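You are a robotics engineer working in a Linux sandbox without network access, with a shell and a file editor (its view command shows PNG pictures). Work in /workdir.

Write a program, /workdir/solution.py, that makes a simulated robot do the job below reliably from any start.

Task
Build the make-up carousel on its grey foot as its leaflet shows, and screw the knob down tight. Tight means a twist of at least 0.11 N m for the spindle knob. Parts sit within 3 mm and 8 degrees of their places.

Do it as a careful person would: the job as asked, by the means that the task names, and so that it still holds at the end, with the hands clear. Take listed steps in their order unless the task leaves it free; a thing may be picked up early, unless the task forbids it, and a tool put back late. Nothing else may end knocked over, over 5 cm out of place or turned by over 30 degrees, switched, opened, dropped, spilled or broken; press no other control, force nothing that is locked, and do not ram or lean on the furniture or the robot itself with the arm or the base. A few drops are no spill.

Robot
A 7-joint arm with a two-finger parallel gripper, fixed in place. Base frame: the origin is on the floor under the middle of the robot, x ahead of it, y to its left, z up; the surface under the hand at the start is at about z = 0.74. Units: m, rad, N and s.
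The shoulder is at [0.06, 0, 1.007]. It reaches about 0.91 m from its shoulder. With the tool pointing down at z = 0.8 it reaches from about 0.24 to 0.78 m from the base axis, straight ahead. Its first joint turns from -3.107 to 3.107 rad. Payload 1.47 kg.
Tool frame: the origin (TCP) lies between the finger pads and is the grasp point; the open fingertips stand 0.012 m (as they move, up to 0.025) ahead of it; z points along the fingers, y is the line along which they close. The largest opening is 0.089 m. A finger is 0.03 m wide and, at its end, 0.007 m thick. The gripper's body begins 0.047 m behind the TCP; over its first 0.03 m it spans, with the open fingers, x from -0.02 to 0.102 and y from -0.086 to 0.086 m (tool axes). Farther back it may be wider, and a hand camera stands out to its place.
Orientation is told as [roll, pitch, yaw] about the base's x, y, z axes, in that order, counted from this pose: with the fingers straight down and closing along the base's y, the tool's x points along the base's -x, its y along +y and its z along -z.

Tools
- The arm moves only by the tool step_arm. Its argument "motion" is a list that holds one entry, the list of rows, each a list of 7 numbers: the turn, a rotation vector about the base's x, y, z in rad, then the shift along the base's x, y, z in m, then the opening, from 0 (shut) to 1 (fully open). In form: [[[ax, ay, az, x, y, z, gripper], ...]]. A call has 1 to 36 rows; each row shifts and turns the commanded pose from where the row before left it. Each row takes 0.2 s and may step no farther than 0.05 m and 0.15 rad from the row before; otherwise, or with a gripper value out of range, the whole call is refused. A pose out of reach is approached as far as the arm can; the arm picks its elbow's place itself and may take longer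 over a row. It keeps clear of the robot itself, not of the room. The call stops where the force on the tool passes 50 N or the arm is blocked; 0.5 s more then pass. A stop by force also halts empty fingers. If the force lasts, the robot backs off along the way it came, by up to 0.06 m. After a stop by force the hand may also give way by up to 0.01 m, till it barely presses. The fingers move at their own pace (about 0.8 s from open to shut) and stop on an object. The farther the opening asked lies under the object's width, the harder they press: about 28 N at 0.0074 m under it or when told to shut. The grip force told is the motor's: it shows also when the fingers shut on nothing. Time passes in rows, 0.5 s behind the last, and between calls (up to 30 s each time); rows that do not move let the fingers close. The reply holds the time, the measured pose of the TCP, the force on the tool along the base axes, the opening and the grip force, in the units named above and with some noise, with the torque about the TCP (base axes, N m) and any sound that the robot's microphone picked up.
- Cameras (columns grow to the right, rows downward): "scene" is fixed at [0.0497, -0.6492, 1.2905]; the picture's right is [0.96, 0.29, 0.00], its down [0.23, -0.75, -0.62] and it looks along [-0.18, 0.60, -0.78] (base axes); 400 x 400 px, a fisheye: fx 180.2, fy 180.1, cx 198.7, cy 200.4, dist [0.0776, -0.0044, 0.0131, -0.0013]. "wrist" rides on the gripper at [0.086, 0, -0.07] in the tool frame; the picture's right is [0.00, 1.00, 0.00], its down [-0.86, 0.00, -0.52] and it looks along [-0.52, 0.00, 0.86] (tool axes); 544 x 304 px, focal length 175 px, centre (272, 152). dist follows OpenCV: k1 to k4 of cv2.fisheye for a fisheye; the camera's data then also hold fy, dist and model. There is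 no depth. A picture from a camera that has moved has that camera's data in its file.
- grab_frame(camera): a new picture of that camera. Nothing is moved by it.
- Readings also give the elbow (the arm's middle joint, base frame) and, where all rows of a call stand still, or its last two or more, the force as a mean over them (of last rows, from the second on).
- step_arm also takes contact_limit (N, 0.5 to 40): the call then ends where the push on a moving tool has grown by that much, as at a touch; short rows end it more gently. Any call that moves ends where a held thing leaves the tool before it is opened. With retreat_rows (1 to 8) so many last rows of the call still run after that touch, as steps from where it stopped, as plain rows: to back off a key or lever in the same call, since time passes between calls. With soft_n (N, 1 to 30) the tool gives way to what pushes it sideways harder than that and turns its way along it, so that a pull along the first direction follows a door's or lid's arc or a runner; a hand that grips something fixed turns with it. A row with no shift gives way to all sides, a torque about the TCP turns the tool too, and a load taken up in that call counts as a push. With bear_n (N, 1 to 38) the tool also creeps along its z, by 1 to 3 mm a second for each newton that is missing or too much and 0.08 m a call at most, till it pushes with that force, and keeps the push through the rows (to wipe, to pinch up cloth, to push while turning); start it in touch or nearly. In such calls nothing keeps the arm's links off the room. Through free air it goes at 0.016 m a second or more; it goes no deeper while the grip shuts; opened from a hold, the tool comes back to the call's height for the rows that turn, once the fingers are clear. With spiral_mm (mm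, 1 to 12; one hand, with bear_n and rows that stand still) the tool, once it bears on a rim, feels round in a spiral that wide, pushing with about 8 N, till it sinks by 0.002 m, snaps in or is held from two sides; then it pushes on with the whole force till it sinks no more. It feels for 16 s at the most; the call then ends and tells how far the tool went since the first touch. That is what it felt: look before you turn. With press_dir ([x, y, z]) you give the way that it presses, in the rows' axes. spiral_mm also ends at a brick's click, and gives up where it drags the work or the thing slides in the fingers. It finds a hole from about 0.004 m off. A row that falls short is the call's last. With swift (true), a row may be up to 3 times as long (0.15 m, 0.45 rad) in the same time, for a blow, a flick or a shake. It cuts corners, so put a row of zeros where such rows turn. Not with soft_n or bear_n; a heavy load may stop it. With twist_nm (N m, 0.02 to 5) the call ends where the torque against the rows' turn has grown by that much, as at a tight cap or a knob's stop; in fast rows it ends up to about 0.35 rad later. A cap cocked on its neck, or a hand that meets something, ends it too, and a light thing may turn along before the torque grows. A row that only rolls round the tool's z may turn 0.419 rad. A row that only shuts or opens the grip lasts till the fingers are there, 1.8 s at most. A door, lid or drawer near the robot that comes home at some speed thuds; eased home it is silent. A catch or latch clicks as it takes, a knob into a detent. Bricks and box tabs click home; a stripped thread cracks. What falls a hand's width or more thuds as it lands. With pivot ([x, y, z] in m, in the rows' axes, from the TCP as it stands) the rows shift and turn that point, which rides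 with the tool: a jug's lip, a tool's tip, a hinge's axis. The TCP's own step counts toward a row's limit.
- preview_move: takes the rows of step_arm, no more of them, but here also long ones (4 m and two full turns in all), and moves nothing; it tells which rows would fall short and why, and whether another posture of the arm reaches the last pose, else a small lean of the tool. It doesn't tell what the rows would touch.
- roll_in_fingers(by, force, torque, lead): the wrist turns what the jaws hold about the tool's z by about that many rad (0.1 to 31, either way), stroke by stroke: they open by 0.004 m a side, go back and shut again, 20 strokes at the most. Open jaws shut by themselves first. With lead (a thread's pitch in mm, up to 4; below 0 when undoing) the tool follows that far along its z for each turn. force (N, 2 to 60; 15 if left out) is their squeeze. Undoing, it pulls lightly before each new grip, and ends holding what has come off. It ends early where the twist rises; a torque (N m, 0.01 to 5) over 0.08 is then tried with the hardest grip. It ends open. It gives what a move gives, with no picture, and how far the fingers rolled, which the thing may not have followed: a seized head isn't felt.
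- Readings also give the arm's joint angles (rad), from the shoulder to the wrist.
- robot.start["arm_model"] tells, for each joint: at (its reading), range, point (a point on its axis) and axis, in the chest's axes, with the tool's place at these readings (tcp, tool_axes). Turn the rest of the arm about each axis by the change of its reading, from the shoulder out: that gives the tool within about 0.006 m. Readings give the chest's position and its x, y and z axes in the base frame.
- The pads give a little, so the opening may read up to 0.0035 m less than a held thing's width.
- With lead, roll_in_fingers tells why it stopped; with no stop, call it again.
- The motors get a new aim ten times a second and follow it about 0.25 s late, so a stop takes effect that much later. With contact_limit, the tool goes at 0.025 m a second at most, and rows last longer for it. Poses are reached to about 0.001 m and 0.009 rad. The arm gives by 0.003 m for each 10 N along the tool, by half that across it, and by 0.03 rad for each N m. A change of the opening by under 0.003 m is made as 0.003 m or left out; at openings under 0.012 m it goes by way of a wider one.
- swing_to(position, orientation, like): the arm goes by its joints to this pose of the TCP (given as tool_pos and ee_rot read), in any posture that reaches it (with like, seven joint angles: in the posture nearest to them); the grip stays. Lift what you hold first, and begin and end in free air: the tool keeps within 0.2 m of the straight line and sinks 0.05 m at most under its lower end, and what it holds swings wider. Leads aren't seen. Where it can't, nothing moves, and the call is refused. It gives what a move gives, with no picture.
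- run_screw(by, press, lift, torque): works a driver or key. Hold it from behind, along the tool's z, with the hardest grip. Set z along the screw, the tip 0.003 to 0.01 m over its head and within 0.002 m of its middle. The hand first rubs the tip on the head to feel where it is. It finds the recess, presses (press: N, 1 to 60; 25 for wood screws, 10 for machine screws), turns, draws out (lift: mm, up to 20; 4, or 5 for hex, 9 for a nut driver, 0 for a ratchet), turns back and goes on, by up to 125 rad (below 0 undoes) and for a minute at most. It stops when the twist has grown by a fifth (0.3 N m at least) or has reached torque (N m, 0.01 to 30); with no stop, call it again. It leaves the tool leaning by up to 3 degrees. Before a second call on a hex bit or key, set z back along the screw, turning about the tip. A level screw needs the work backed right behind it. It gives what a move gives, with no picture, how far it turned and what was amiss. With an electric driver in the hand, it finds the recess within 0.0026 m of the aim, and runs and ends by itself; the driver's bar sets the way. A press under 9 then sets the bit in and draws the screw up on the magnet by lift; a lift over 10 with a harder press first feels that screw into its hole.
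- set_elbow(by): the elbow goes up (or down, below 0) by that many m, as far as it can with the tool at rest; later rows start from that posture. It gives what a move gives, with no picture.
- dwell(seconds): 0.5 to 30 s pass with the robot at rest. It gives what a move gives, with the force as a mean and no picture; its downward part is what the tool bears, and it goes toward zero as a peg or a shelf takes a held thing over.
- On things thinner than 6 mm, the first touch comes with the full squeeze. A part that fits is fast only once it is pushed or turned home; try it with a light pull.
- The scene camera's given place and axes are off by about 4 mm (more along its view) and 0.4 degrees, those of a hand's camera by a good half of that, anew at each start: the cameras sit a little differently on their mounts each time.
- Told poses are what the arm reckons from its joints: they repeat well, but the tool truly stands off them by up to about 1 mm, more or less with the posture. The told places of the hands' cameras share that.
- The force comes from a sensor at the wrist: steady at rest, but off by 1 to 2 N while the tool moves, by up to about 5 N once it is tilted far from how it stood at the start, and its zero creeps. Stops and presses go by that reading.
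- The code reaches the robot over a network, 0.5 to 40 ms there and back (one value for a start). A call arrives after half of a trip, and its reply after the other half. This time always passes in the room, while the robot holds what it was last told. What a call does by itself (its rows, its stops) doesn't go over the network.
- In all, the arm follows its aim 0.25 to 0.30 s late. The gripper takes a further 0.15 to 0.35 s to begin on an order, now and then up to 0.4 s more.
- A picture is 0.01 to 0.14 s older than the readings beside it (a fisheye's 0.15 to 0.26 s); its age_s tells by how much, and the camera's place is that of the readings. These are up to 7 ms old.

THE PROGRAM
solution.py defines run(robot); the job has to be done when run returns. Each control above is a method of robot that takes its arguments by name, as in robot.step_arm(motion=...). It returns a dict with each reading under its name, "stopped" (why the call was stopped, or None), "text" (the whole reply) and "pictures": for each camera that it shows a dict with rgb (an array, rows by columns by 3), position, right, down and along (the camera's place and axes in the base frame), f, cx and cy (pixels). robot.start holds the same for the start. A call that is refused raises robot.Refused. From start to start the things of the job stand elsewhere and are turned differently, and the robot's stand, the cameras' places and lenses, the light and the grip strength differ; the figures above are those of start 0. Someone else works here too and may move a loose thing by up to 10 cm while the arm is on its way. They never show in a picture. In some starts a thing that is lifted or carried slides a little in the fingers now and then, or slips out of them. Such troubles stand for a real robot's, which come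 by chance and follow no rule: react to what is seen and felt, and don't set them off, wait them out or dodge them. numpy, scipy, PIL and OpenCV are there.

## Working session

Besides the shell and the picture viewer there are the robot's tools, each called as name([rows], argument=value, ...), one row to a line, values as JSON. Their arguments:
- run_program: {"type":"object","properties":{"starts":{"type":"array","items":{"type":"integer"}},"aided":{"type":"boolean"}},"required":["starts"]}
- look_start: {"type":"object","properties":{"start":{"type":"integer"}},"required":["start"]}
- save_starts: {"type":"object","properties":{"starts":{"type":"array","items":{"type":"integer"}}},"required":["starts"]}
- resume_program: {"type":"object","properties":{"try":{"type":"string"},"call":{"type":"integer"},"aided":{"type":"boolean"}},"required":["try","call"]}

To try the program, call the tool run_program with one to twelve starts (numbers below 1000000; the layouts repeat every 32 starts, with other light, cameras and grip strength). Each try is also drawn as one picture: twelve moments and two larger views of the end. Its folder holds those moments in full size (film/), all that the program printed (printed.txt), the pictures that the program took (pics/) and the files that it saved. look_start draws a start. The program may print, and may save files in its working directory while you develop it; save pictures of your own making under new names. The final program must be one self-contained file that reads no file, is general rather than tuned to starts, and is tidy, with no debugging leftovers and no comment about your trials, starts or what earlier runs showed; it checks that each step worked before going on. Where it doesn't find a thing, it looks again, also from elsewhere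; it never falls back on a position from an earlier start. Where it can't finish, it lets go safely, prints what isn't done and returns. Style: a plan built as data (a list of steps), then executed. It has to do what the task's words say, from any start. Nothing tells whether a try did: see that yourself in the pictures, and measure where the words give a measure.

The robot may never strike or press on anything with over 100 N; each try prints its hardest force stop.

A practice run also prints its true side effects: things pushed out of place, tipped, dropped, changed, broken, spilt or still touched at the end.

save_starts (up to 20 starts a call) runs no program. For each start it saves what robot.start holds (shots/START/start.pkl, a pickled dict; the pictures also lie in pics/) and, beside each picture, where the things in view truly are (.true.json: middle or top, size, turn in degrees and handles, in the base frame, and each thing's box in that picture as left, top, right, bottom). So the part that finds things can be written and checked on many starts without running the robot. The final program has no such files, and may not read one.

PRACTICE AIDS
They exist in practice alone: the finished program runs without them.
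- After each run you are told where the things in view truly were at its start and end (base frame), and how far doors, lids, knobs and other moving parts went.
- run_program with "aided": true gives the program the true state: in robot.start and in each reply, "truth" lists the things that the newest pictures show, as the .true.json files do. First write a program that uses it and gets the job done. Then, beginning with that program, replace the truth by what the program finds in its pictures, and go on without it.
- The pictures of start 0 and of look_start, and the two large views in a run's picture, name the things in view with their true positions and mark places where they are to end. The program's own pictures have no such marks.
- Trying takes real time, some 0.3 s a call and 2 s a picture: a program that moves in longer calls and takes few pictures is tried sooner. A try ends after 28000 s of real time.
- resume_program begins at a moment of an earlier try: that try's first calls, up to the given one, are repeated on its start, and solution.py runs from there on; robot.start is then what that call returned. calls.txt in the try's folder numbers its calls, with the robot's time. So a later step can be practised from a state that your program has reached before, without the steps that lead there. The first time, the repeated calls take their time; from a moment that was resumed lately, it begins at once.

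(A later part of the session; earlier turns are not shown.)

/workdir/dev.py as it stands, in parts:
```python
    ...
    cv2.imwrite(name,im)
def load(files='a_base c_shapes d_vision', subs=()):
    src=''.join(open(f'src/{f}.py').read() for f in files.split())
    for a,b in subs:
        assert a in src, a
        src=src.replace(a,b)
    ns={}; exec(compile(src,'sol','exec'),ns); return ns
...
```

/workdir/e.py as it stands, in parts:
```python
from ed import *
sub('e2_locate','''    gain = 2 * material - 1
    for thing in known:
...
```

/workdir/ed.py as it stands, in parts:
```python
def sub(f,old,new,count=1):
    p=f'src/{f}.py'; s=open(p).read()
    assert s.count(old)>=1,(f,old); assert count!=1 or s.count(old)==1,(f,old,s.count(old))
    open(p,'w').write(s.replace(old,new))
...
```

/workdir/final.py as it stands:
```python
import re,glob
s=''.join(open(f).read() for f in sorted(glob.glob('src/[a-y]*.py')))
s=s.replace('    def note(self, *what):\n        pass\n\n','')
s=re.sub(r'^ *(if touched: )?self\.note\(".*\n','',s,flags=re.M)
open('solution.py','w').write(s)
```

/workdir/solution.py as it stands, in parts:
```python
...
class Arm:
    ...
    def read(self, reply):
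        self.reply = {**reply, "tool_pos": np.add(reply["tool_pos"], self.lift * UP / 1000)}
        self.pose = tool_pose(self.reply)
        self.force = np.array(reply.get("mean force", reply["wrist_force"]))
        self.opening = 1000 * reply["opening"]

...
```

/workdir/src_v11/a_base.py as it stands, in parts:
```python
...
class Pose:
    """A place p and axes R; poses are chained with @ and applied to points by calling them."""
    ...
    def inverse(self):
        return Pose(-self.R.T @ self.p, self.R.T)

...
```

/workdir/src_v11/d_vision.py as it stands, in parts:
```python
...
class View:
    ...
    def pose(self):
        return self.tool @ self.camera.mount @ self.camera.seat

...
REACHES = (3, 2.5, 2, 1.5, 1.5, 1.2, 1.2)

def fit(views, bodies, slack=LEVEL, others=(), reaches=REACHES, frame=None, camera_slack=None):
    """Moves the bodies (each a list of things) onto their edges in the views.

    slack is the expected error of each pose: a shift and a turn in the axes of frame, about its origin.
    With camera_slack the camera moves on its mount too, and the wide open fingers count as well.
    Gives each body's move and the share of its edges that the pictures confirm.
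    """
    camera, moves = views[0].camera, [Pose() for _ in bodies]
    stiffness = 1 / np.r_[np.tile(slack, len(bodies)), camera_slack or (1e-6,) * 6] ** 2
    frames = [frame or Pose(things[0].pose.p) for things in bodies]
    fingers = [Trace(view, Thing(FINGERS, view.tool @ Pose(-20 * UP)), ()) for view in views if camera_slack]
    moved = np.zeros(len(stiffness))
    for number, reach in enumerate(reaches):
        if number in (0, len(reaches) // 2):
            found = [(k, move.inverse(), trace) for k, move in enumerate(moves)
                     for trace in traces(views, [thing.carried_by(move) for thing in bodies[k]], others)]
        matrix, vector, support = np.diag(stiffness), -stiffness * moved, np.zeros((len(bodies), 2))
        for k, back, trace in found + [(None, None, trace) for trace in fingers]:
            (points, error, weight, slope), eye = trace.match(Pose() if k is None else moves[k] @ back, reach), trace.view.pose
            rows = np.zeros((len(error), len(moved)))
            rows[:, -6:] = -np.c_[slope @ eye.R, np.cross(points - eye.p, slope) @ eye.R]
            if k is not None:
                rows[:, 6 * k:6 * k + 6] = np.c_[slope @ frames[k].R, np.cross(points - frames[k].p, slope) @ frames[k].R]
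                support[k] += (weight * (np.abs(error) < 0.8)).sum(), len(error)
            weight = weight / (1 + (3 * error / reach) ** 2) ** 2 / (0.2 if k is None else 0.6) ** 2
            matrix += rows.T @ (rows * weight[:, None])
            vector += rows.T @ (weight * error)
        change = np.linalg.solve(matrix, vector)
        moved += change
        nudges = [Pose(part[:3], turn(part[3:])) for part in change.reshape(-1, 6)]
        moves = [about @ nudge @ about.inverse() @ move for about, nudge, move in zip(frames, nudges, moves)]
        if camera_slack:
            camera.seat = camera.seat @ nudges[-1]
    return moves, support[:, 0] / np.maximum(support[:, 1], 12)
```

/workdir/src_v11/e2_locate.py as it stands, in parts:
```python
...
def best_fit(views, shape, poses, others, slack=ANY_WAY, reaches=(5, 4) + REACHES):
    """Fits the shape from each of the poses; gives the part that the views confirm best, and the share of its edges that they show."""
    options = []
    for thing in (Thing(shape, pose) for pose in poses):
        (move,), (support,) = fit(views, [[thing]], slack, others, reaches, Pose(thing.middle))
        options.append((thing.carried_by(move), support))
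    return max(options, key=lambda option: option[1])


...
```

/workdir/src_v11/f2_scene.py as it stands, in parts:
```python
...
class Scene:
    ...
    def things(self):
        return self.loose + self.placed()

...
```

```bash
cd /workdir && python - <<'E'
from ed import *
sub('d_vision','reaches=REACHES, frame=None, camera_slack=None','reaches=REACHES, pivot=None, camera_slack=None')
sub('d_vision','a shift and a turn in the axes of frame, about its origin.','a shift, and a turn about the pivot or else about the body\'s own origin.')
sub('d_vision','    frames = [frame or Pose(things[0].pose.p) for things in bodies]\n','    pivots = [things[0].pose.p if pivot is None else pivot for things in bodies]\n')
sub('d_vision','np.c_[slope @ frames[k].R, np.cross(points - frames[k].p, slope) @ frames[k].R]','np.c_[slope, np.cross(points - pivots[k], slope)]')
sub('d_vision','[about @ nudge @ about.inverse() @ move for about, nudge, move in zip(frames, nudges, moves)]','[Pose(about) @ nudge @ Pose(-about) @ move for about, nudge, move in zip(pivots, nudges, moves)]')
sub('e2_locate','reaches, Pose(thing.middle))','reaches, thing.middle)')
E
cat src/e1_scene.py src/e2_locate.py; sed -n 70,200p src/f1_grasp.py
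```

```text
# ---------------------------------------------------------------- finding things on the table

RACK_FLOOR, RACK_TOP, IN_DISH, RIM = 5.0, 16.0, 32.0, 8.0
DIVIDER_YAWS = np.arange(32) * np.pi / 16


class Grid:
    """Square cells over a piece of the table."""

    def __init__(self, middle, half, cell):
        self.cell, self.count = cell, 2 * int(half / cell) + 1
        self.corner = np.array(middle[:2], float) - cell * (self.count // 2)
        self.places = self.corner + cell * np.stack(np.meshgrid(*[np.arange(self.count)] * 2), -1)

    def cells(self, points):
        column, row = np.moveaxis(np.clip(np.round((points[..., :2] - self.corner) / self.cell).astype(int), 0, self.count - 1), -1, 0)
        return row, column

    def distances(self, point):
        return np.linalg.norm(self.places - point[:2], axis=-1)

    def distances_from(self, thing):
        """How far each cell is from what the thing covers, seen from above."""
        outline = cv2.convexHull(np.int32(self.cells(thing.pose(thing.shape.corners))[::-1]).T.copy())
        return self.cell * cv2.distanceTransform(cv2.fillConvexPoly(np.ones((self.count,) * 2, np.uint8), outline, 0), cv2.DIST_L2, 5)

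    def best(self, score):
        return self.places.reshape(-1, 2)[score.argmax()]

    def lay(self, view, image, height):
        """The image as it lies on the level plane that high over the table."""
        plane = np.c_[[self.cell, 0, 0], [0, self.cell, 0], np.r_[self.corner, TABLE + height] - view.pose.p]
        local = view.pose.R.T @ plane
        lens = np.array([[view.focal, 0, view.centre[0]], [0, view.focal, view.centre[1]], [0, 0, 1]])
        laid = cv2.warpPerspective(image.astype(np.float32), lens @ local, (self.count,) * 2, flags=cv2.INTER_LINEAR | cv2.WARP_INVERSE_MAP)
        steps = np.arange(self.count)
        return laid * (local[2, 0] * steps + local[2, 1] * steps[:, None] + local[2, 2] > 1)

    def agreed(self, views, test, height):
        """How much the views agree on a colour that passes the test at that height; near and steep views count most."""
        total = weight = 0.0
        for view in views:
            drop = max(view.pose.p[2] - TABLE - height, 1.0)
            share = self.lay(view, view.clear, height) * drop / np.hypot(self.distances(view.pose.p), drop) ** 3 * 400 ** 2
            total, weight = total + share * self.lay(view, view.image(test), height), weight + share
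        return (total / (weight + 0.15)).astype(np.float32)

    def mean_over(self, values, region):
        """The mean of values over a region about each cell; the region is a test of x and y."""
        x, y = np.meshgrid(*[self.cell * np.arange(-int(110 / self.cell), int(110 / self.cell) + 1)] * 2)
        kernel = region(x, y).astype(np.float32)
        rim = min(np.flatnonzero(kernel.any(0) | kernel.any(1))[0], len(kernel) - 1 - np.flatnonzero(kernel.any(0) | kernel.any(1))[-1])
        kernel = kernel[rim:len(kernel) - rim, rim:len(kernel) - rim]
        return cv2.filter2D(values, -1, kernel / kernel.sum())


def band(inner, outer, sector=None):
    def region(x, y):
        inside = (np.hypot(x, y) >= inner) & (np.hypot(x, y) <= outer)
        return inside if sector is None else inside & (np.abs(wrap(np.arctan2(y, x) - sector * np.pi / 4)) < 0.5)
    return region


def strip(yaw, x0, x1, y0, y1):
    def region(x, y):
        along, across = x * np.cos(yaw) + y * np.sin(yaw), y * np.cos(yaw) - x * np.sin(yaw)
        return (along >= x0) & (along <= x1) & (across >= y0) & (across <= y1)
    return region


# For each round part: its material, the height of its face, the ring that shows the material and the ring that does not.
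FACES = {
    FOOT: (Colour.grey, 12, (0, 64), (76, 88)), DISH: (Colour.green, 12, (0, 80), (92, 102)), DECK: (Colour.green, 10, (0, 66), (76, 84)),
    CUP: (Colour.pink, 45, (0, 18), (25, 32)), COLUMN: (Colour.white, 86, (7, 18), (24, 31)), COLLAR: (Colour.black, 10, (6, 13), (18, 25)),
    KNOB: (Colour.brass, 25, (0, 12), (20, 27)), BALL: (Colour.steel, 11, (0, 5.5), (11, 17))}


def top_edges(grid, views, lift):
    """For each cell and each of DIVIDER_YAWS, how much the views show the white top edge of a divider that stands there."""
    white = grid.agreed(views, Colour.white, DIVIDER.height + lift)
    return np.array([grid.mean_over(white, strip(yaw, -34, 8, -2.5, 2.5))
                     - np.maximum(grid.mean_over(white, strip(yaw, -34, 8, 8, 16)), grid.mean_over(white, strip(yaw, -34, 8, -16, -8)))
                     - 0.3 * grid.mean_over(white, strip(yaw, -54, -40, -3, 3)) for yaw in DIVIDER_YAWS])


def likeness(grid, views, shape, table, lift=0.0):
    """For each cell, how much the views look as if the shape stood there (lift above the table), and with which yaw."""
    if shape is DIVIDER:
        rack = grid.agreed(views, Colour.brown, RACK_TOP)
        scores = top_edges(grid, views, RACK_FLOOR) * [step(grid.mean_over(rack, strip(yaw, -40, 40, -18, 18)), 0.0, 0.25) for yaw in DIVIDER_YAWS]
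        return scores.max(0), DIVIDER_YAWS[scores.argmax(0)]
    material, height, inner, outer = FACES[shape]
    face, wood = grid.agreed(views, material, height + lift) * table, grid.agreed(views, Colour.wood, 0) * table
    round_it = np.sort([grid.mean_over(face, band(*outer, sector)) for sector in range(8)], 0)
    score = grid.mean_over(face, band(*inner)) - (round_it[-2:] if shape is BALL else round_it[-5:]).mean(0)
    about = band(shape.radius + 6, shape.radius + 36)
    in_the_open = step(grid.mean_over(wood, about) / (grid.mean_over(table, about) + 0.01), 0.1, 0.35)
    return score * in_the_open * grid.mean_over(table, band(0, 9)) ** 2, np.zeros(score.shape)


def table_top(grid, views):
    """The cells of the table: the rectangle about the largest stretch of wood, less its rim."""
    patches, count = ndimage.label(ndimage.binary_opening(grid.agreed(views, Colour.wood, 0) > 0.5, np.ones((3, 3))))
    table = np.zeros(patches.shape, np.uint8)
    if count:
        largest = patches == 1 + np.bincount(patches.ravel())[1:].argmax()
        outline = cv2.boxPoints(cv2.minAreaRect(np.argwhere(largest)[:, ::-1].astype(np.float32)))
        cv2.fillConvexPoly(table, np.round(outline).astype(np.int32), 1)
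    return cv2.erode(table, disc(round(RIM / grid.cell))).astype(np.float32)


def obstacle_heights(grid, views):
    """For each cell, the lowest height at which the views see past it, to the table or to a low wooden block."""
    heights = np.full((grid.count,) * 2, 300.0, np.float32)
    for level in (280, 250, 220, 200, 180, 160, 140, 120, 100, 85, 70, 55, 45, 35, 25, RACK_TOP):
        past = [(np.maximum(view.image(Colour.wood), view.image(Colour.brown)) > 0.5) * view.clear for view in views]
        heights[sum(grid.lay(view, image, level) for view, image in zip(views, past)) > 1.5] = level
    heights[(grid.agreed(views, Colour.wood, 0) > 0.5) & (grid.agreed(views, Colour.brown, RACK_TOP) < 0.3)] = 0
    return heights


# ---------------------------------------------------------------- finding a part that may lie in any way

PLATES = (FOOT, DISH, DECK)
ANY_WAY = (4, 4, 4, 0.15, 0.15, 0.15)
ORIENTATIONS = Rotation.create_group("I").as_matrix() @ turn([0.2, 0.13, 0.0])
FLIPS = [np.diag(signs) for signs in ((1, 1, 1), (1, -1, -1), (-1, -1, 1), (-1, 1, -1))]
AT_REST = FLIPS[:2] + [turn(np.pi / 2 * toward(k * np.pi / 6)) for k in range(12)]


def evidence(view, shape, known):
    """For each pixel: 1 where it shows the shape's material and no known thing explains that, -1 where the shape cannot be."""
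    material = cv2.dilate(step(view.image(Colour.glint), 0, 0.6), disc(4)) if shape is BALL else view.image(MAY_BE[shape.material])
    covers = [(thing.shape, view.covered_by(thing)) for thing in known]
    behind_dish = np.any([covered for other, covered in covers if other is DISH], 0)
    behind_part = np.any([covered for other, covered in covers if other not in PLATES], 0)
    if shape.material == "pale":
        material = material * (1 - behind_dish * view.image(Colour.greenish))
    gain = 2 * material - 1
    for other, covered in covers:
        covered = covered & ~behind_part & ~(behind_dish & (other is FOOT)) if other in PLATES else covered
        if covered.any():
            stands_out = other in PLATES and material[covered].mean() < 0.5
            gain[covered] = np.clip(gain[covered], -0.3, float(stands_out))
    return gain * view.clear


def likely_spots(grid, views, gains, shape, allowed):
    """The points over the grid at which the views agree best on something unexplained, the likeliest first."""
    heights = np.arange(3, 35 if shape is BALL else 170, 5)
    patch = band(0, min(0.7 * shape.radius, 25))
    scores = np.array([grid.mean_over(sum(grid.lay(view, gain, height) for view, gain in zip(views, gains)), patch) for height in heights])
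    score = scores.max(0) * allowed
    while score.max() > 0.3:
        place = grid.best(score)
        yield np.r_[place, TABLE + heights[scores.argmax(0).flat[score.argmax()]]]
        score[grid.distances(place) < shape.radius + 20] = 0


def overlap(views, gains, points):
    """The evidence within the outline of the points, summed over the views."""
    total = 0.0
    for view, gain in zip(views, gains):
        outline = cv2.convexHull(np.int32(8 * np.clip(view.project(points)[0], 0, np.subtract(gain.shape[::-1], 1))))
        left, top, width, height = cv2.boundingRect(outline // 8)
        mask = cv2.fillConvexPoly(np.zeros((height, width), np.float32), outline - [8 * left, 8 * top], 1.0, shift=3)
        total += float(np.vdot(mask, gain[top:top + height, left:left + width]))
    return total


def outline_poses(views, gains, shape, spot):
    """Poses near the spot in which the shape's outline covers the evidence well."""
    centre = Pose(-shape.height / 2 * UP)
    corners, arm = centre(shape.corners), np.hypot(shape.radius, shape.height / 2)

    def merit(pose):
        points = pose(corners)
        return overlap(views, gains, points) - 30 * max(0.0, TABLE - 1 - points[:, 2].min())

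    def climb(best, size):
        for _ in range(5):
            before = best
            for nudge in size * np.vstack([np.eye(6), -np.eye(6)]):
                pose = Pose(best[1].p + nudge[:3], turn(1.5 * nudge[3:] / arm) @ best[1].R)
                best = max(best, (merit(pose), pose), key=lambda option: option[0])
            if best is before:
                break
        return best

    options = [(merit(Pose(spot, R)), Pose(spot, R)) for R in ORIENTATIONS]
    for count, size in ((40, 0.16), (16, 0.08), (8, 0.04), (6, 0.02)):
        options = sorted([climb(option, size * arm) for option in sorted(options, key=lambda option: -option[0])[:count]], key=lambda option: -option[0])
    poses = [pose @ Pose(R=flip) for _, pose in options[:3] for flip in FLIPS[:4 if shape is DIVIDER else 2]]
    if shape in (KNOB, CUP, COLLAR):  # their outlines are nearly the same from all sides
        poses += [Pose(poses[0].p, R) for R in AT_REST]
    return [pose @ centre for pose in poses]


def best_fit(views, shape, poses, others, slack=ANY_WAY, reaches=(5, 4) + REACHES):
    """Fits the shape from each of the poses; gives the part that the views confirm best, and the share of its edges that they show."""
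    options = []
    for thing in (Thing(shape, pose) for pose in poses):
        (move,), (support,) = fit(views, [[thing]], slack, others, reaches, thing.middle)
        options.append((thing.carried_by(move), support))
    return max(options, key=lambda option: option[1])


def locate(views, gains, shape, spot, others):
    """The part near the spot as the views show it, and the share of its edges that they confirm."""
    poses = outline_poses(views, gains, shape, spot)
    if shape in (COLUMN, CUP, KNOB, COLLAR):
        upright = [standing(spot, 0.0, TABLE + lift) for lift in (0.0, IN_DISH)]
        poses += [search(views, [Thing(shape, pose)], 28, others=others) @ pose for pose in upright]
    thing, support = best_fit(views, shape, poses, others)
    for _ in range(3):  # a fit can come to rest a little askew
        middle, before = Pose(thing.middle), support
        tipped = [middle @ Pose(R=turn(0.15 * side * axis)) @ middle.inverse() @ thing.pose for axis in thing.pose.R.T for side in (-1, 1)]
        thing, support = best_fit(views, shape, [thing.pose] + tipped, others)
        if support < before + 0.02:
            break
    if shape.order == 4:
        turns = [yaw * thing.pose.R[:, 2] for yaw in np.arange(15) * np.pi / 30]
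        return best_fit(views, shape, [search(views, [thing], 1, turns, others) @ thing.pose], others)
    return thing, support


def locate_upright(views, spot, reach, others):
    """The divider that stands within reach of the spot, found by its top edge, and the share of its edges that the views confirm."""
    grid, poses = Grid(spot, reach + 55, 1.5), []
    allowed = (grid.distances(spot) < reach) * np.all([grid.distances_from(other) > 6 for other in others if other.shape.material == "pale"], 0)
    for lift in (0.0, RACK_FLOOR, RACK_TOP + 1, IN_DISH):  # on the table, in the rack, on it or in the dish
        scores = top_edges(grid, views, lift) * allowed
        found = standing(grid.best(scores.max(0)), DIVIDER_YAWS[scores.max((1, 2)).argmax()], TABLE + lift)
        for pose in (found, found @ Pose([-26, 0, 0], spin(np.pi))):
            poses.append(search(views, [Thing(DIVIDER, pose)], 18, np.outer((0, -0.07, 0.07), UP), others, pose.R * [1, 0.3, 1]) @ pose)
    return best_fit(views, DIVIDER, poses, others, LEVEL, REACHES[2:])


def locate_ball(views, gains, spot):
    """The ball near the spot, and how clearly it shows; its glint seems to lie half its radius over its middle."""
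    grid, heights = Grid(spot, 20, 1.0), np.arange(12, 36, 2)
    glints = [cv2.GaussianBlur(cv2.dilate(view.image(Colour.glint) * (gain > 0), disc(1)), (0, 0), 1.5) for view, gain in zip(views, gains)]
    seen = np.sort([[grid.lay(view, glint, height) for view, glint in zip(views, glints)] for height in heights], 1)
    scores = (seen[:, :-1].sum(1) + 0.3 * seen[:, -1]) / (len(views) - 0.7)
    level = scores.max((1, 2)).argmax()
    lift = heights[level] - 1.5 * BALL.radius
    return Thing(BALL, standing(grid.best(scores[level]), 0.0, TABLE + lift * (lift > 3))), scores.max()
        axis = held.pose.R[:, 0 if grip_of(held) is CROSSWISE else 2]
        askew = np.arctan2(axis[0], -axis[2])
        tipped = held.carried_by(Pose(R=hand_axes(0.0, np.copysign(np.pi / 2, askew) - askew)))
        rest = tipped.pose.shifted(-np.r_[tipped.middle[:2], tipped.heights[0]])
    hand = (rest @ held.pose.inverse())(hand_points(grip_of(held).width))
    fall = 3.0 if upright and shape.height > shape.radius else 12.0  # allowed where the fingertips reach the table first
    rest = rest.raised(np.clip(1.0 - hand[:, 2].min(), 0, fall))
    return [standing(place, yaw) @ rest for place in places for yaw in HEADINGS]


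def fingertips_on(point):
    """The tool poses in which the shut fingers touch the point from above."""
    for heading in HEADINGS:
        for pitch, roll in ((0, 0), (0.2, 0), (0.4, 0), (-0.2, 0), (0, 0.3), (0, -0.3), (0, 0.55), (0, -0.55)):
            R = hand_axes(heading, pitch, roll)
            yield Pose(point - R @ [-15 * np.sign(R[2, 0].round(3)), -7 * np.sign(R[2, 1].round(3)), fingertip(0.0)], R)


@lru_cache
def hand_points(*openings):
    blocks = {block for opening in openings for block in hand_blocks(opening)}
    return np.vstack([block_points(block, 5.0 if block[1][4] > -150 else 10.0) for block in blocks])


def forearm_points(pose):
    wrist = Posture(pose).wrist
    along = unit(SHOULDER - wrist)
    across = unit(np.cross(along, UP))
    distance, angle = [values.reshape(-1, 1) for values in np.meshgrid(np.arange(-50, 250, 10.0), np.linspace(-1.5, 1.5, 17))]
    return wrist + distance * along + 62 * (np.sin(angle) * across - np.cos(angle) * UP)


class Room:
    """How high all that stands on the table is, widened by each of the margins; below zero, what is only roughly known shrinks."""

    def __init__(self, grid, ground, things, bad_poses):
        self.grid, self.bad_poses, known = grid, bad_poses, np.zeros_like(ground)
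        for thing in things:
            points = thing.points
            np.maximum.at(known, grid.cells(points), points[:, 2] + 1 - TABLE)
        self.widened = [cv2.dilate(np.maximum(ground, known), disc(round(margin / grid.cell))) if margin > 0
                        else np.maximum(cv2.erode(ground, disc(round(-margin / grid.cell))) + margin, known) for margin in MARGINS]

    def gap(self, points):
        """By how many of the margins the points stay clear."""
        cells, above = self.grid.cells(points), points[:, 2] - TABLE
        return sum(bool((heights[cells] < above).all()) for heights in self.widened)

    def is_roomy(self, pose):
        """Whether the open hand can stand there, well clear of everything."""
        return Posture(pose).allowed(5) and self.gap(np.vstack([pose(hand_points(FULL_OPENING)), forearm_points(pose)])) == len(MARGINS)

    def lifted(self, way, points, margin, floor):
        """The way, raised till the points (in the tool's axes) pass well over all within margin and no lower than floor; it never dips."""
        widened, needs = self.widened[MARGINS.index(margin)], []
        for pose in way:
            moved = np.vstack([pose(points), forearm_points(pose)])
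            needs.append(pose.p[2] + (np.maximum(widened[self.grid.cells(moved)] + CLEARANCE, floor) + TABLE - moved[:, 2]).max())
        needs = ndimage.maximum_filter1d(needs, 3)
        needs[0], needs[-1] = max(needs[0], way[0].p[2]), max(needs[-1], way[-1].p[2])
        heights = np.minimum(np.maximum.accumulate(needs), np.maximum.accumulate(needs[::-1])[::-1])
        return [pose.at_height(z) for pose, z in zip(way, heights)]

    def cost(self, pose, hand, top):
        """How awkward it is for the hand to come straight down to the pose from the height top."""
        low, high = Posture(pose), Posture(pose.at_height(top))
        if not (low.allowed(0) and high.allowed(0)) or -pose.R[2, 2] < np.cos(MOST_LEAN):
            return np.inf
        cramped = CRAMPED[self.gap(np.vstack([pose(hand), forearm_points(pose)]))]
        failed = sum(np.linalg.norm(bad.p - pose.p) < 40 and np.trace(bad.R.T @ pose.R) > 2.7 for bad in self.bad_poses)
        strained = (0.15 * abs(low.hand_roll) + 3 * max(0.0, abs(low.hand_roll) - 2.6) + 2 * max(0.0, abs(low.forearm_roll) - 1)
                    + 0.1 * max(0.0, 15 - min(low.spare, high.spare)) + 10 * max(0.0, abs(azimuth(pose.p)) - MOST_AZIMUTH))
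        return cramped + strained + 5 * failed + 8 * abs(pose.R[2, 1])

    def grasp_cost(self, tool, grip):
        return self.cost(tool, hand_points(grip.width, grip.width + grip.play), max(tool.p[2] + LOOK_HEIGHT, TABLE + 200))

    def seat_costs(self, held, seats):
        """How awkward it is to bring a held part down to each of the seats, which are poses of the part."""
        width, back = grip_of(held).width, held.pose.inverse()
        hand = hand_points(width, width + 8)
        return np.array([self.cost(seat @ back, hand, TABLE + CARRY_HEIGHT + (seat @ back).p[2] - seat.p[2]) for seat in seats])

    def righting_cost(self, lying):
        """How awkward it is to take a lying part with the hand leaning toward its top, so that it can then be stood up."""
        tools = [tool for pitch in (-0.8, 0.8) for tool in grasps(lying, pitch) if tool.R[:, 2] @ lying.pose.R[:, 2] < -0.6]
        return min([50.0] + [self.grasp_cost(tool, grip_of(lying.carried_by(tool.inverse()))) for tool in tools])
```

```bash
cd /workdir && cat src/f2_scene.py
```

```text
# ---------------------------------------------------------------- what is known of the table

KIT = {DISH: 1, DECK: 1, CUP: 4, COLUMN: 1, DIVIDER: 4, COLLAR: 1, KNOB: 1, BALL: 6}
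LIKELY = {FOOT: 0.6, DISH: 0.62, DECK: 0.35, CUP: 0.45, COLUMN: 0.42, DIVIDER: 0.42, COLLAR: 0.3, KNOB: 0.3, BALL: 0.25}
CONFIRMED, FAIR, CLEAR = 0.14, 0.3, 0.42  # shares of a thing's edges that pictures show


def round_the_axis(radius, z, degrees):
    return [Pose(R=spin(angle)) @ Pose([radius, 0, z]) for angle in np.radians(degrees)]


def yaw_turns(yaws):
    return [yaw * UP for yaw in yaws]


def nearest(views, point, count):
    shown = [view for view in views if view.shows(view.project(point[None])[0]).all()] or views
    return sorted(shown, key=lambda view: apart(view.pose.p, point))[:count]


def glint_at(view, ball):
    """How clearly the view shows the glint of a steel ball there."""
    pixels, depth = view.project(ball.middle[None])
    offsets = 5 * view.focal / depth[0] * (np.argwhere(disc(4)) / 4 - 1)
    return float(view.pick(view.image(Colour.glint), pixels + offsets).max())


def hidden(thing, view, others):
    """Whether much of the thing is out of view or behind the others."""
    points = thing.points[::1 + len(thing.shape.cloud) // 100]
    offsets = points - view.pose.p
    met = [depths(view.pose.p, unit(offsets), other) < np.linalg.norm(offsets, axis=1) for other in others]
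    if met and np.any(met, 0).mean() > (0.25 if thing.shape is BALL else 0.6):
        return True
    return view.shows(view.project(points)[0]).mean() < (0.7 if thing.shape is BALL else 0.25)


class Scene:
    def __init__(self):
        self.carousel = None  # the pose of the foot; once the column is on, it turns with the column
        self.built = [Thing(FOOT, Pose())]  # in the carousel's axes
        self.loose = []
        self.lost = None  # a part that has gone astray, as it was last known
        self.mistakes, self.missed = [], []  # things that a close look did not find, and those that a passing look did not
        self.bad_poses = []  # tool poses that did not work
        self.grid = self.table = self.ground = self.fixtures = None  # ground and fixtures: the heights of all else, now and at first

    def has(self, shape):
        return sum(thing.shape is shape for thing in self.built)

    def in_seat(self, step):
        return next((thing for thing in self.built if thing.shape is step.shape and apart(thing.pose.p, step.seat.p) < 5), None)

    def turn_carousel_to(self, yaw):
        """Turns the carousel's axes, while all that is built stays where it is."""
        change = Pose(R=spin(yaw - self.carousel.yaw))
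        self.carousel, self.built = self.carousel @ change, [thing.carried_by(change.inverse()) for thing in self.built]

    def placed(self):
        """The parts of the carousel that may show."""
        return [thing.carried_by(self.carousel) for thing in self.built if thing.shape is not BALL or not self.has(DISH)]

    def things(self):
        return self.loose + self.placed()

    def missing(self, shape):
        return KIT[shape] - sum(thing.shape is shape for thing in self.loose + self.built)

    def neighbours(self, thing):
        """What may hide edges of a thing or show beside them."""
        return [other for other in self.things() if other is not thing and apart(other.pose.p, thing.pose.p) < 130]

    def room(self, but=None, more=()):
        return Room(self.grid, self.ground, [thing for thing in self.things() if thing is not but] + list(more), self.bad_poses)

    def on_table(self, grid):
        return self.table[self.grid.cells(grid.places)]

    def gone(self, thing, view):
        """Whether the view shows the bare table where the thing should be."""
        wood, material = view.share(thing, Colour.wood), view.share(thing, MAY_BE[thing.shape.material])
        if wood is None:
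            return False
        bare = min(wood, 1.05 - material) > 0.27 if thing.shape in (*PLATES, CUP) else wood - 4 * material > 0.5
        others = [other for other in self.things() if apart(other.pose.p, thing.pose.p) > 15 and thing.shape not in PLATES]
        return bare and not hidden(thing, view, others)

    def moved(self, views):
        """The things that one of the views misses, but for those that were missed before and then found in their place."""
        return [thing for thing in self.loose + self.placed()[:1] if thing not in self.missed and any(self.gone(thing, view) for view in views)]

    def update(self, views):
        """Takes the table, the carousel, the loose parts and all else that is in the way from views of the whole table."""
        self.grid = self.grid or Grid(self.carousel.p, 720, 2.0)
        coarse = Grid(self.grid.corner + 720, 720, 4.0)
        cells = coarse.cells(self.grid.places)
        self.table = table_top(coarse, views)[cells]
        heights = obstacle_heights(coarse, views)[cells] * self.table
        self.loose = [thing for thing in self.loose if not any(self.gone(thing, view) for view in views)]
        self.find_carousel(views)
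        self.find_parts(views, cv2.erode(heights, disc(6)) < 200)
        for thing in self.things():
            spread = self.grid.distances_from(thing) < (22 if thing.shape is DIVIDER else 10)
            before = RACK_TOP * (thing.shape is DIVIDER) if self.ground is None else np.minimum(self.ground[spread], RACK_TOP)
            heights[spread] = np.minimum(heights[spread], before)
        self.ground = cv2.morphologyEx(cv2.morphologyEx(heights, cv2.MORPH_CLOSE, disc(4)), cv2.MORPH_OPEN, disc(2))
        self.fixtures = self.ground if self.fixtures is None else np.minimum(self.fixtures, self.ground)

    def find_carousel(self, views, others=()):
        """Looks for the carousel about its last place, by the colour of its plates and then by its edges."""
        before = self.carousel
        grid, views = Grid(before.p, 250, 2.5), nearest(views, before.p, 4)
        starts, found = [(before, 5, 0.06 * np.arange(-2, 3))], [(CONFIRMED, before)]
        for plate in [thing for thing in self.built if thing.shape in PLATES][self.has(DISH):]:
            score = likeness(grid, views, plate.shape, self.on_table(grid), plate.pose.p[2])[0] * (grid.distances(before.p) < 125)
            starts.append((standing(grid.best(score), before.yaw), 12, 0.07 * np.arange(-8, 9)))
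        for start, span, yaws in starts:
            self.carousel = start
            found.append((self.fit_carousel(views, span, yaws, others), self.carousel))
        self.carousel = max(found, key=lambda option: option[0])[1]

    def fit_carousel(self, views, span, yaws, others=()):
        """Brings the carousel's pose up to date; tells what share of its edges the views confirm."""
        self.carousel = search(views, self.placed(), span, yaw_turns(yaws), others) @ self.carousel
        (move,), (support,) = fit(views, [self.placed()], (2, 2, 1e-3, 1e-5, 1e-5, 0.05), others, REACHES[2:])
        self.carousel = move @ self.carousel
        return support

    def find_parts(self, views, allowed):
        grid = Grid(self.carousel.p, 720, 2.5)
        allowed = allowed[self.grid.cells(grid.places)] * (grid.distances(SHOULDER) < 930)
        for shape in filter(self.missing, KIT):
            score, yaws = likeness(grid, views, shape, self.on_table(grid))
            new = []
            for _ in range(self.missing(shape)):
                free = self.unclaimed(grid, score * allowed, shape)
                if free.max() > LIKELY[shape]:
                    new.append(Thing(shape, standing(grid.best(free), yaws.flat[free.argmax()], TABLE + RACK_FLOOR * (shape is DIVIDER))))
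                    self.loose.append(new[-1])
            way = sum(thing.pose.R[:, 0] for thing in new)
            for thing in new if shape is not BALL else ():
                span, yaws_to_try = 9, np.arange(15) * np.pi / 30 if shape.order == 4 else (0, -0.1, 0.1)[:1 + 2 * shape.order]
                if shape is DIVIDER and thing.pose.R[:, 0] @ way < 0:  # all stand the same way round in their rack
                    thing.pose, span = thing.pose @ Pose(R=spin(np.pi)), 28
                thing.pose = self.fitted(thing, nearest(views, thing.pose.p, 4), span, yaws_to_try)[0]

    def unclaimed(self, grid, score, shape):
        """The score without the places that other things take up, and lowered where it has misled before."""
        score = score.copy()
        for thing in self.things():
            if DIVIDER in (shape, thing.shape):
                score[grid.distances_from(thing) < (20 if shape is DIVIDER else shape.radius + 6)] = 0
            else:
                score[grid.distances(thing.middle) < shape.radius + thing.shape.radius - 4] = 0
        for thing in self.mistakes:
            score[grid.distances(thing.pose.p) < 12] *= 0.6 if thing.shape is shape else 1
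        return score

    def fitted(self, thing, views, span, yaws=(0,)):
        """The thing's pose within span of where it was, and how well the views confirm it."""
        if thing.shape is BALL:
            grid = Grid(thing.pose.p, 60, 1.0)
            score = likeness(grid, views, BALL, self.on_table(grid))[0] * (grid.distances(thing.pose.p) < span + 3)
            if thing.pose.p[2] == TABLE and score.max() > 0.35:
                return standing(grid.best(score), thing.pose.yaw), score.max()
            return thing.pose, 0.4 * glint_at(views[-1], thing)
        others = self.neighbours(thing)
        thing = thing.carried_by(search(views, [thing], span, yaw_turns(yaws), others))
        (move,), (support,) = fit(views, [[thing]], others=others, reaches=REACHES[2:])
        return move @ thing.pose, support

    def evidence(self, views, shape):
        """What the views show of a stray part; only pixels with the open table behind them count."""
        gains = []
        for view in views:
            rays = view.rays(np.indices(view.clear.shape)[::-1].reshape(2, -1).T)
            cells = {z: self.grid.cells(view.pose.p + rays * (TABLE + z - view.pose.p[2]) / np.minimum(rays[:, 2:], -0.05)) for z in (0, 30, 60, 100)}
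            open_table = self.table[cells[0]] * np.all([self.fixtures[cells[z]] < z + 30 for z in cells], 0)
            gains.append(evidence(view, shape, self.things()) * open_table.reshape(view.clear.shape))
        return gains

    def stray_spots(self, shape, views, near, reach):
        if shape is DIVIDER:  # one that stands shows little but its top edge
            grid = Grid(near, reach, 2.5)
            score = self.unclaimed(grid, top_edges(grid, views, 0.0).max(0) * self.on_table(grid), shape)
            if score.max() > 0.5:
                yield np.r_[grid.best(score), TABLE + shape.height / 2]
        grid = Grid(near, reach, 4.0)
        yield from likely_spots(grid, views, self.evidence(views, shape), shape, self.on_table(grid) * (grid.distances(near) < reach))

    def find_stray(self, shape, views, spot):
        """The part that the close views show near the spot, if any, and the share of its edges that they confirm."""
        gains = self.evidence(views, shape)
        if shape is BALL:
            return locate_ball(views, gains, spot)
        others = [thing for thing in self.things() if apart(thing.middle, spot) < 130 + shape.radius]
        thing, support = locate(views, gains, shape, spot, others)
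        if shape is DIVIDER:  # standing, it has fewer ways to fit by chance
            upright, upright_support = locate_upright(views, spot, 45, others)
            if 1.15 * upright_support > support:
                thing, support = upright, 1.15 * upright_support
        if shape is KNOB:  # its edges are faint against the wood, so its colour counts too
            support *= 0.5 + np.mean([view.share(thing, Colour.yellowish) or 0.0 for view in views])
        if shape is COLLAR and thing.pose.tilt > np.pi / 2:  # it is the same either way up
            thing.pose = thing.pose @ Pose(shape.height * UP, FLIPS[1])
        if thing.pose.tilt < 0.05:
            thing.pose = standing(thing.middle, thing.pose.yaw, thing.pose.p[2])
        if thing.heights[0] < TABLE + 2:
            thing.pose = thing.pose.at_height(TABLE) if thing.pose.tilt == 0 else thing.pose.raised(TABLE - thing.heights[0])
        known = any(other.shape is shape and np.linalg.norm(other.middle - thing.middle) < 8 for other in others)
        return thing, support * (not known)

    def adopt(self, stray):
        """Counts a stray among the loose parts, and no longer among the other things that are in the way."""
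        self.loose.append(stray)
        self.ground = np.where(self.grid.distances_from(stray) < 30, self.fixtures, self.ground)

    def claim_seats(self, steps, views):
        """Looks for a missing part at each of the steps' seats that is thought to be empty; it may sit there, or stand askew."""
        for step in steps:
            if self.missing(step.shape) and not self.in_seat(step):
                self.built.append(Thing(step.shape, step.seat))
                if not self.seated(self.built[-1], views):
                    self.claim_askew(self.built.pop().carried_by(self.carousel), views)

    def claim_askew(self, part, views):
        if part.shape is not BALL:
            tips = [np.zeros(3)] + [0.25 * toward(part.pose.yaw + k * np.pi / 2) for k in range(4)]
            poses = [Pose(part.middle + lift * UP, turn(tip)) @ Pose(-part.middle) @ part.pose for lift in (3, 10, 17) for tip in tips]
            thing, support = best_fit(views, part.shape, poses, self.placed())
            if support > FAIR:
                self.loose.append(thing)

    def seated(self, part, views):
        """Whether the views show a built part in its seat."""
        *others, part = [thing.carried_by(self.carousel) for thing in sorted(self.built, key=lambda thing: thing is part)]
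        if part.shape is BALL:
            glints = [glint_at(view, part) for view in views if not hidden(part, view, others)]
            return bool(glints) and np.mean(glints) > 0.5
        poses = [part.pose.raised(lift) for lift in (0, 5, 10, 15)[:2 * len(views) - 1]]
        seen, support = best_fit(views, part.shape, poses, others, (2, 2, 3, 0.05, 0.05, 0.1), REACHES)
        return support > FAIR and apart(seen.middle, part.middle) < 2.5 and -4 < (seen.middle - part.middle)[2] < 2.5 and seen.pose.tilt < 0.07

    def open_space(self, but=None):
        """For each cell, how far it is from all that stands on the table and from the table's edge."""
        free = (self.ground < 5) * self.table
        for thing in self.things():
            if thing is not but:
                free[self.grid.distances_from(thing) == 0] = 0
        return cv2.distanceTransform(np.uint8(free), cv2.DIST_L2, 3) * self.grid.cell

    def way_out(self, thing):
        """The short shift along the table that gives the thing the most room."""
        space, points = np.minimum(self.open_space(thing), 40), thing.points
        return max((35 * toward(heading) for heading in HEADINGS),
                   key=lambda shift: sum(np.sqrt(space[self.grid.cells(points + share * shift)]).mean() for share in (0.25, 0.5, 1)))

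    def free_places(self, shape, near):
        """Places on the open table, well within reach and away from the carousel, the roomiest first."""
        grid, space = self.grid, self.open_space() - shape.radius
        merit = (np.minimum(space, 70) - 0.03 * grid.distances(near) - 0.5 * np.maximum(0, np.abs(grid.distances(SHOULDER) - 540) - 100)
                 - np.maximum(0, 190 + shape.radius - grid.distances(self.carousel.p)) - 1e3 * (space < 10))
        for _ in range(8):
            place = grid.best(merit)
            merit[grid.distances(place) < 40] = -np.inf
            yield place
```

```bash
cd /workdir && cp -r src src_v12 && python final.py && python -c "import solution" && grep -n "note\|debug\|truth\|open(" solution.py | head; wc solution.py; cat > unused.py <<'E'
import ast,sys
t=ast.parse(open('solution.py').read())
loads={}
for n in ast.walk(t):
    if isinstance(n,ast.Name) and isinstance(n.ctx,ast.Load): loads[n.id]=loads.get(n.id,0)+1
    if isinstance(n,ast.Attribute) and isinstance(n.ctx,ast.Load): loads[n.attr]=loads.get(n.attr,0)+1
for n in ast.walk(t):
    if isinstance(n,(ast.FunctionDef,ast.ClassDef)) and n.name not in loads and not n.name.startswith('__'): print('unused def',n.name)
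    if isinstance(n,ast.FunctionDef):
        L={m.id for m in ast.walk(n) if isinstance(m,ast.Name) and isinstance(m.ctx,ast.Load)}
        for m in ast.walk(n):
            if isinstance(m,ast.Name) and isinstance(m.ctx,ast.Store) and m.id not in L and m.id!='_': print('unused var',n.name,m.id)
        for a in n.args.args:
            if a.arg not in L and a.arg!='self': print('unused arg',n.name,a.arg)
    if isinstance(n,ast.Attribute) and isinstance(n.ctx,ast.Store) and n.attr not in loads: print('unused attr',n.attr)
for n in t.body:
    if isinstance(n,ast.Assign):
        for m in ast.walk(n):
            if isinstance(m,ast.Name) and isinstance(m.ctx,ast.Store) and m.id not in loads: print('unused global',m.id)
    if isinstance(n,(ast.Import,ast.ImportFrom)):
        for a in n.names:
            if (a.asname or a.name) not in loads: print('unused import',a.name)
E
python unused.py; awk '{ if (length($0)>150) c++ } END {print c" lines >150"}' solution.py
```

```text
  2102  13322 111106 solution.py
unused def run
unused arg find_foot step
unused arg take_stock step
unused arg make_room step
7 lines >150
```

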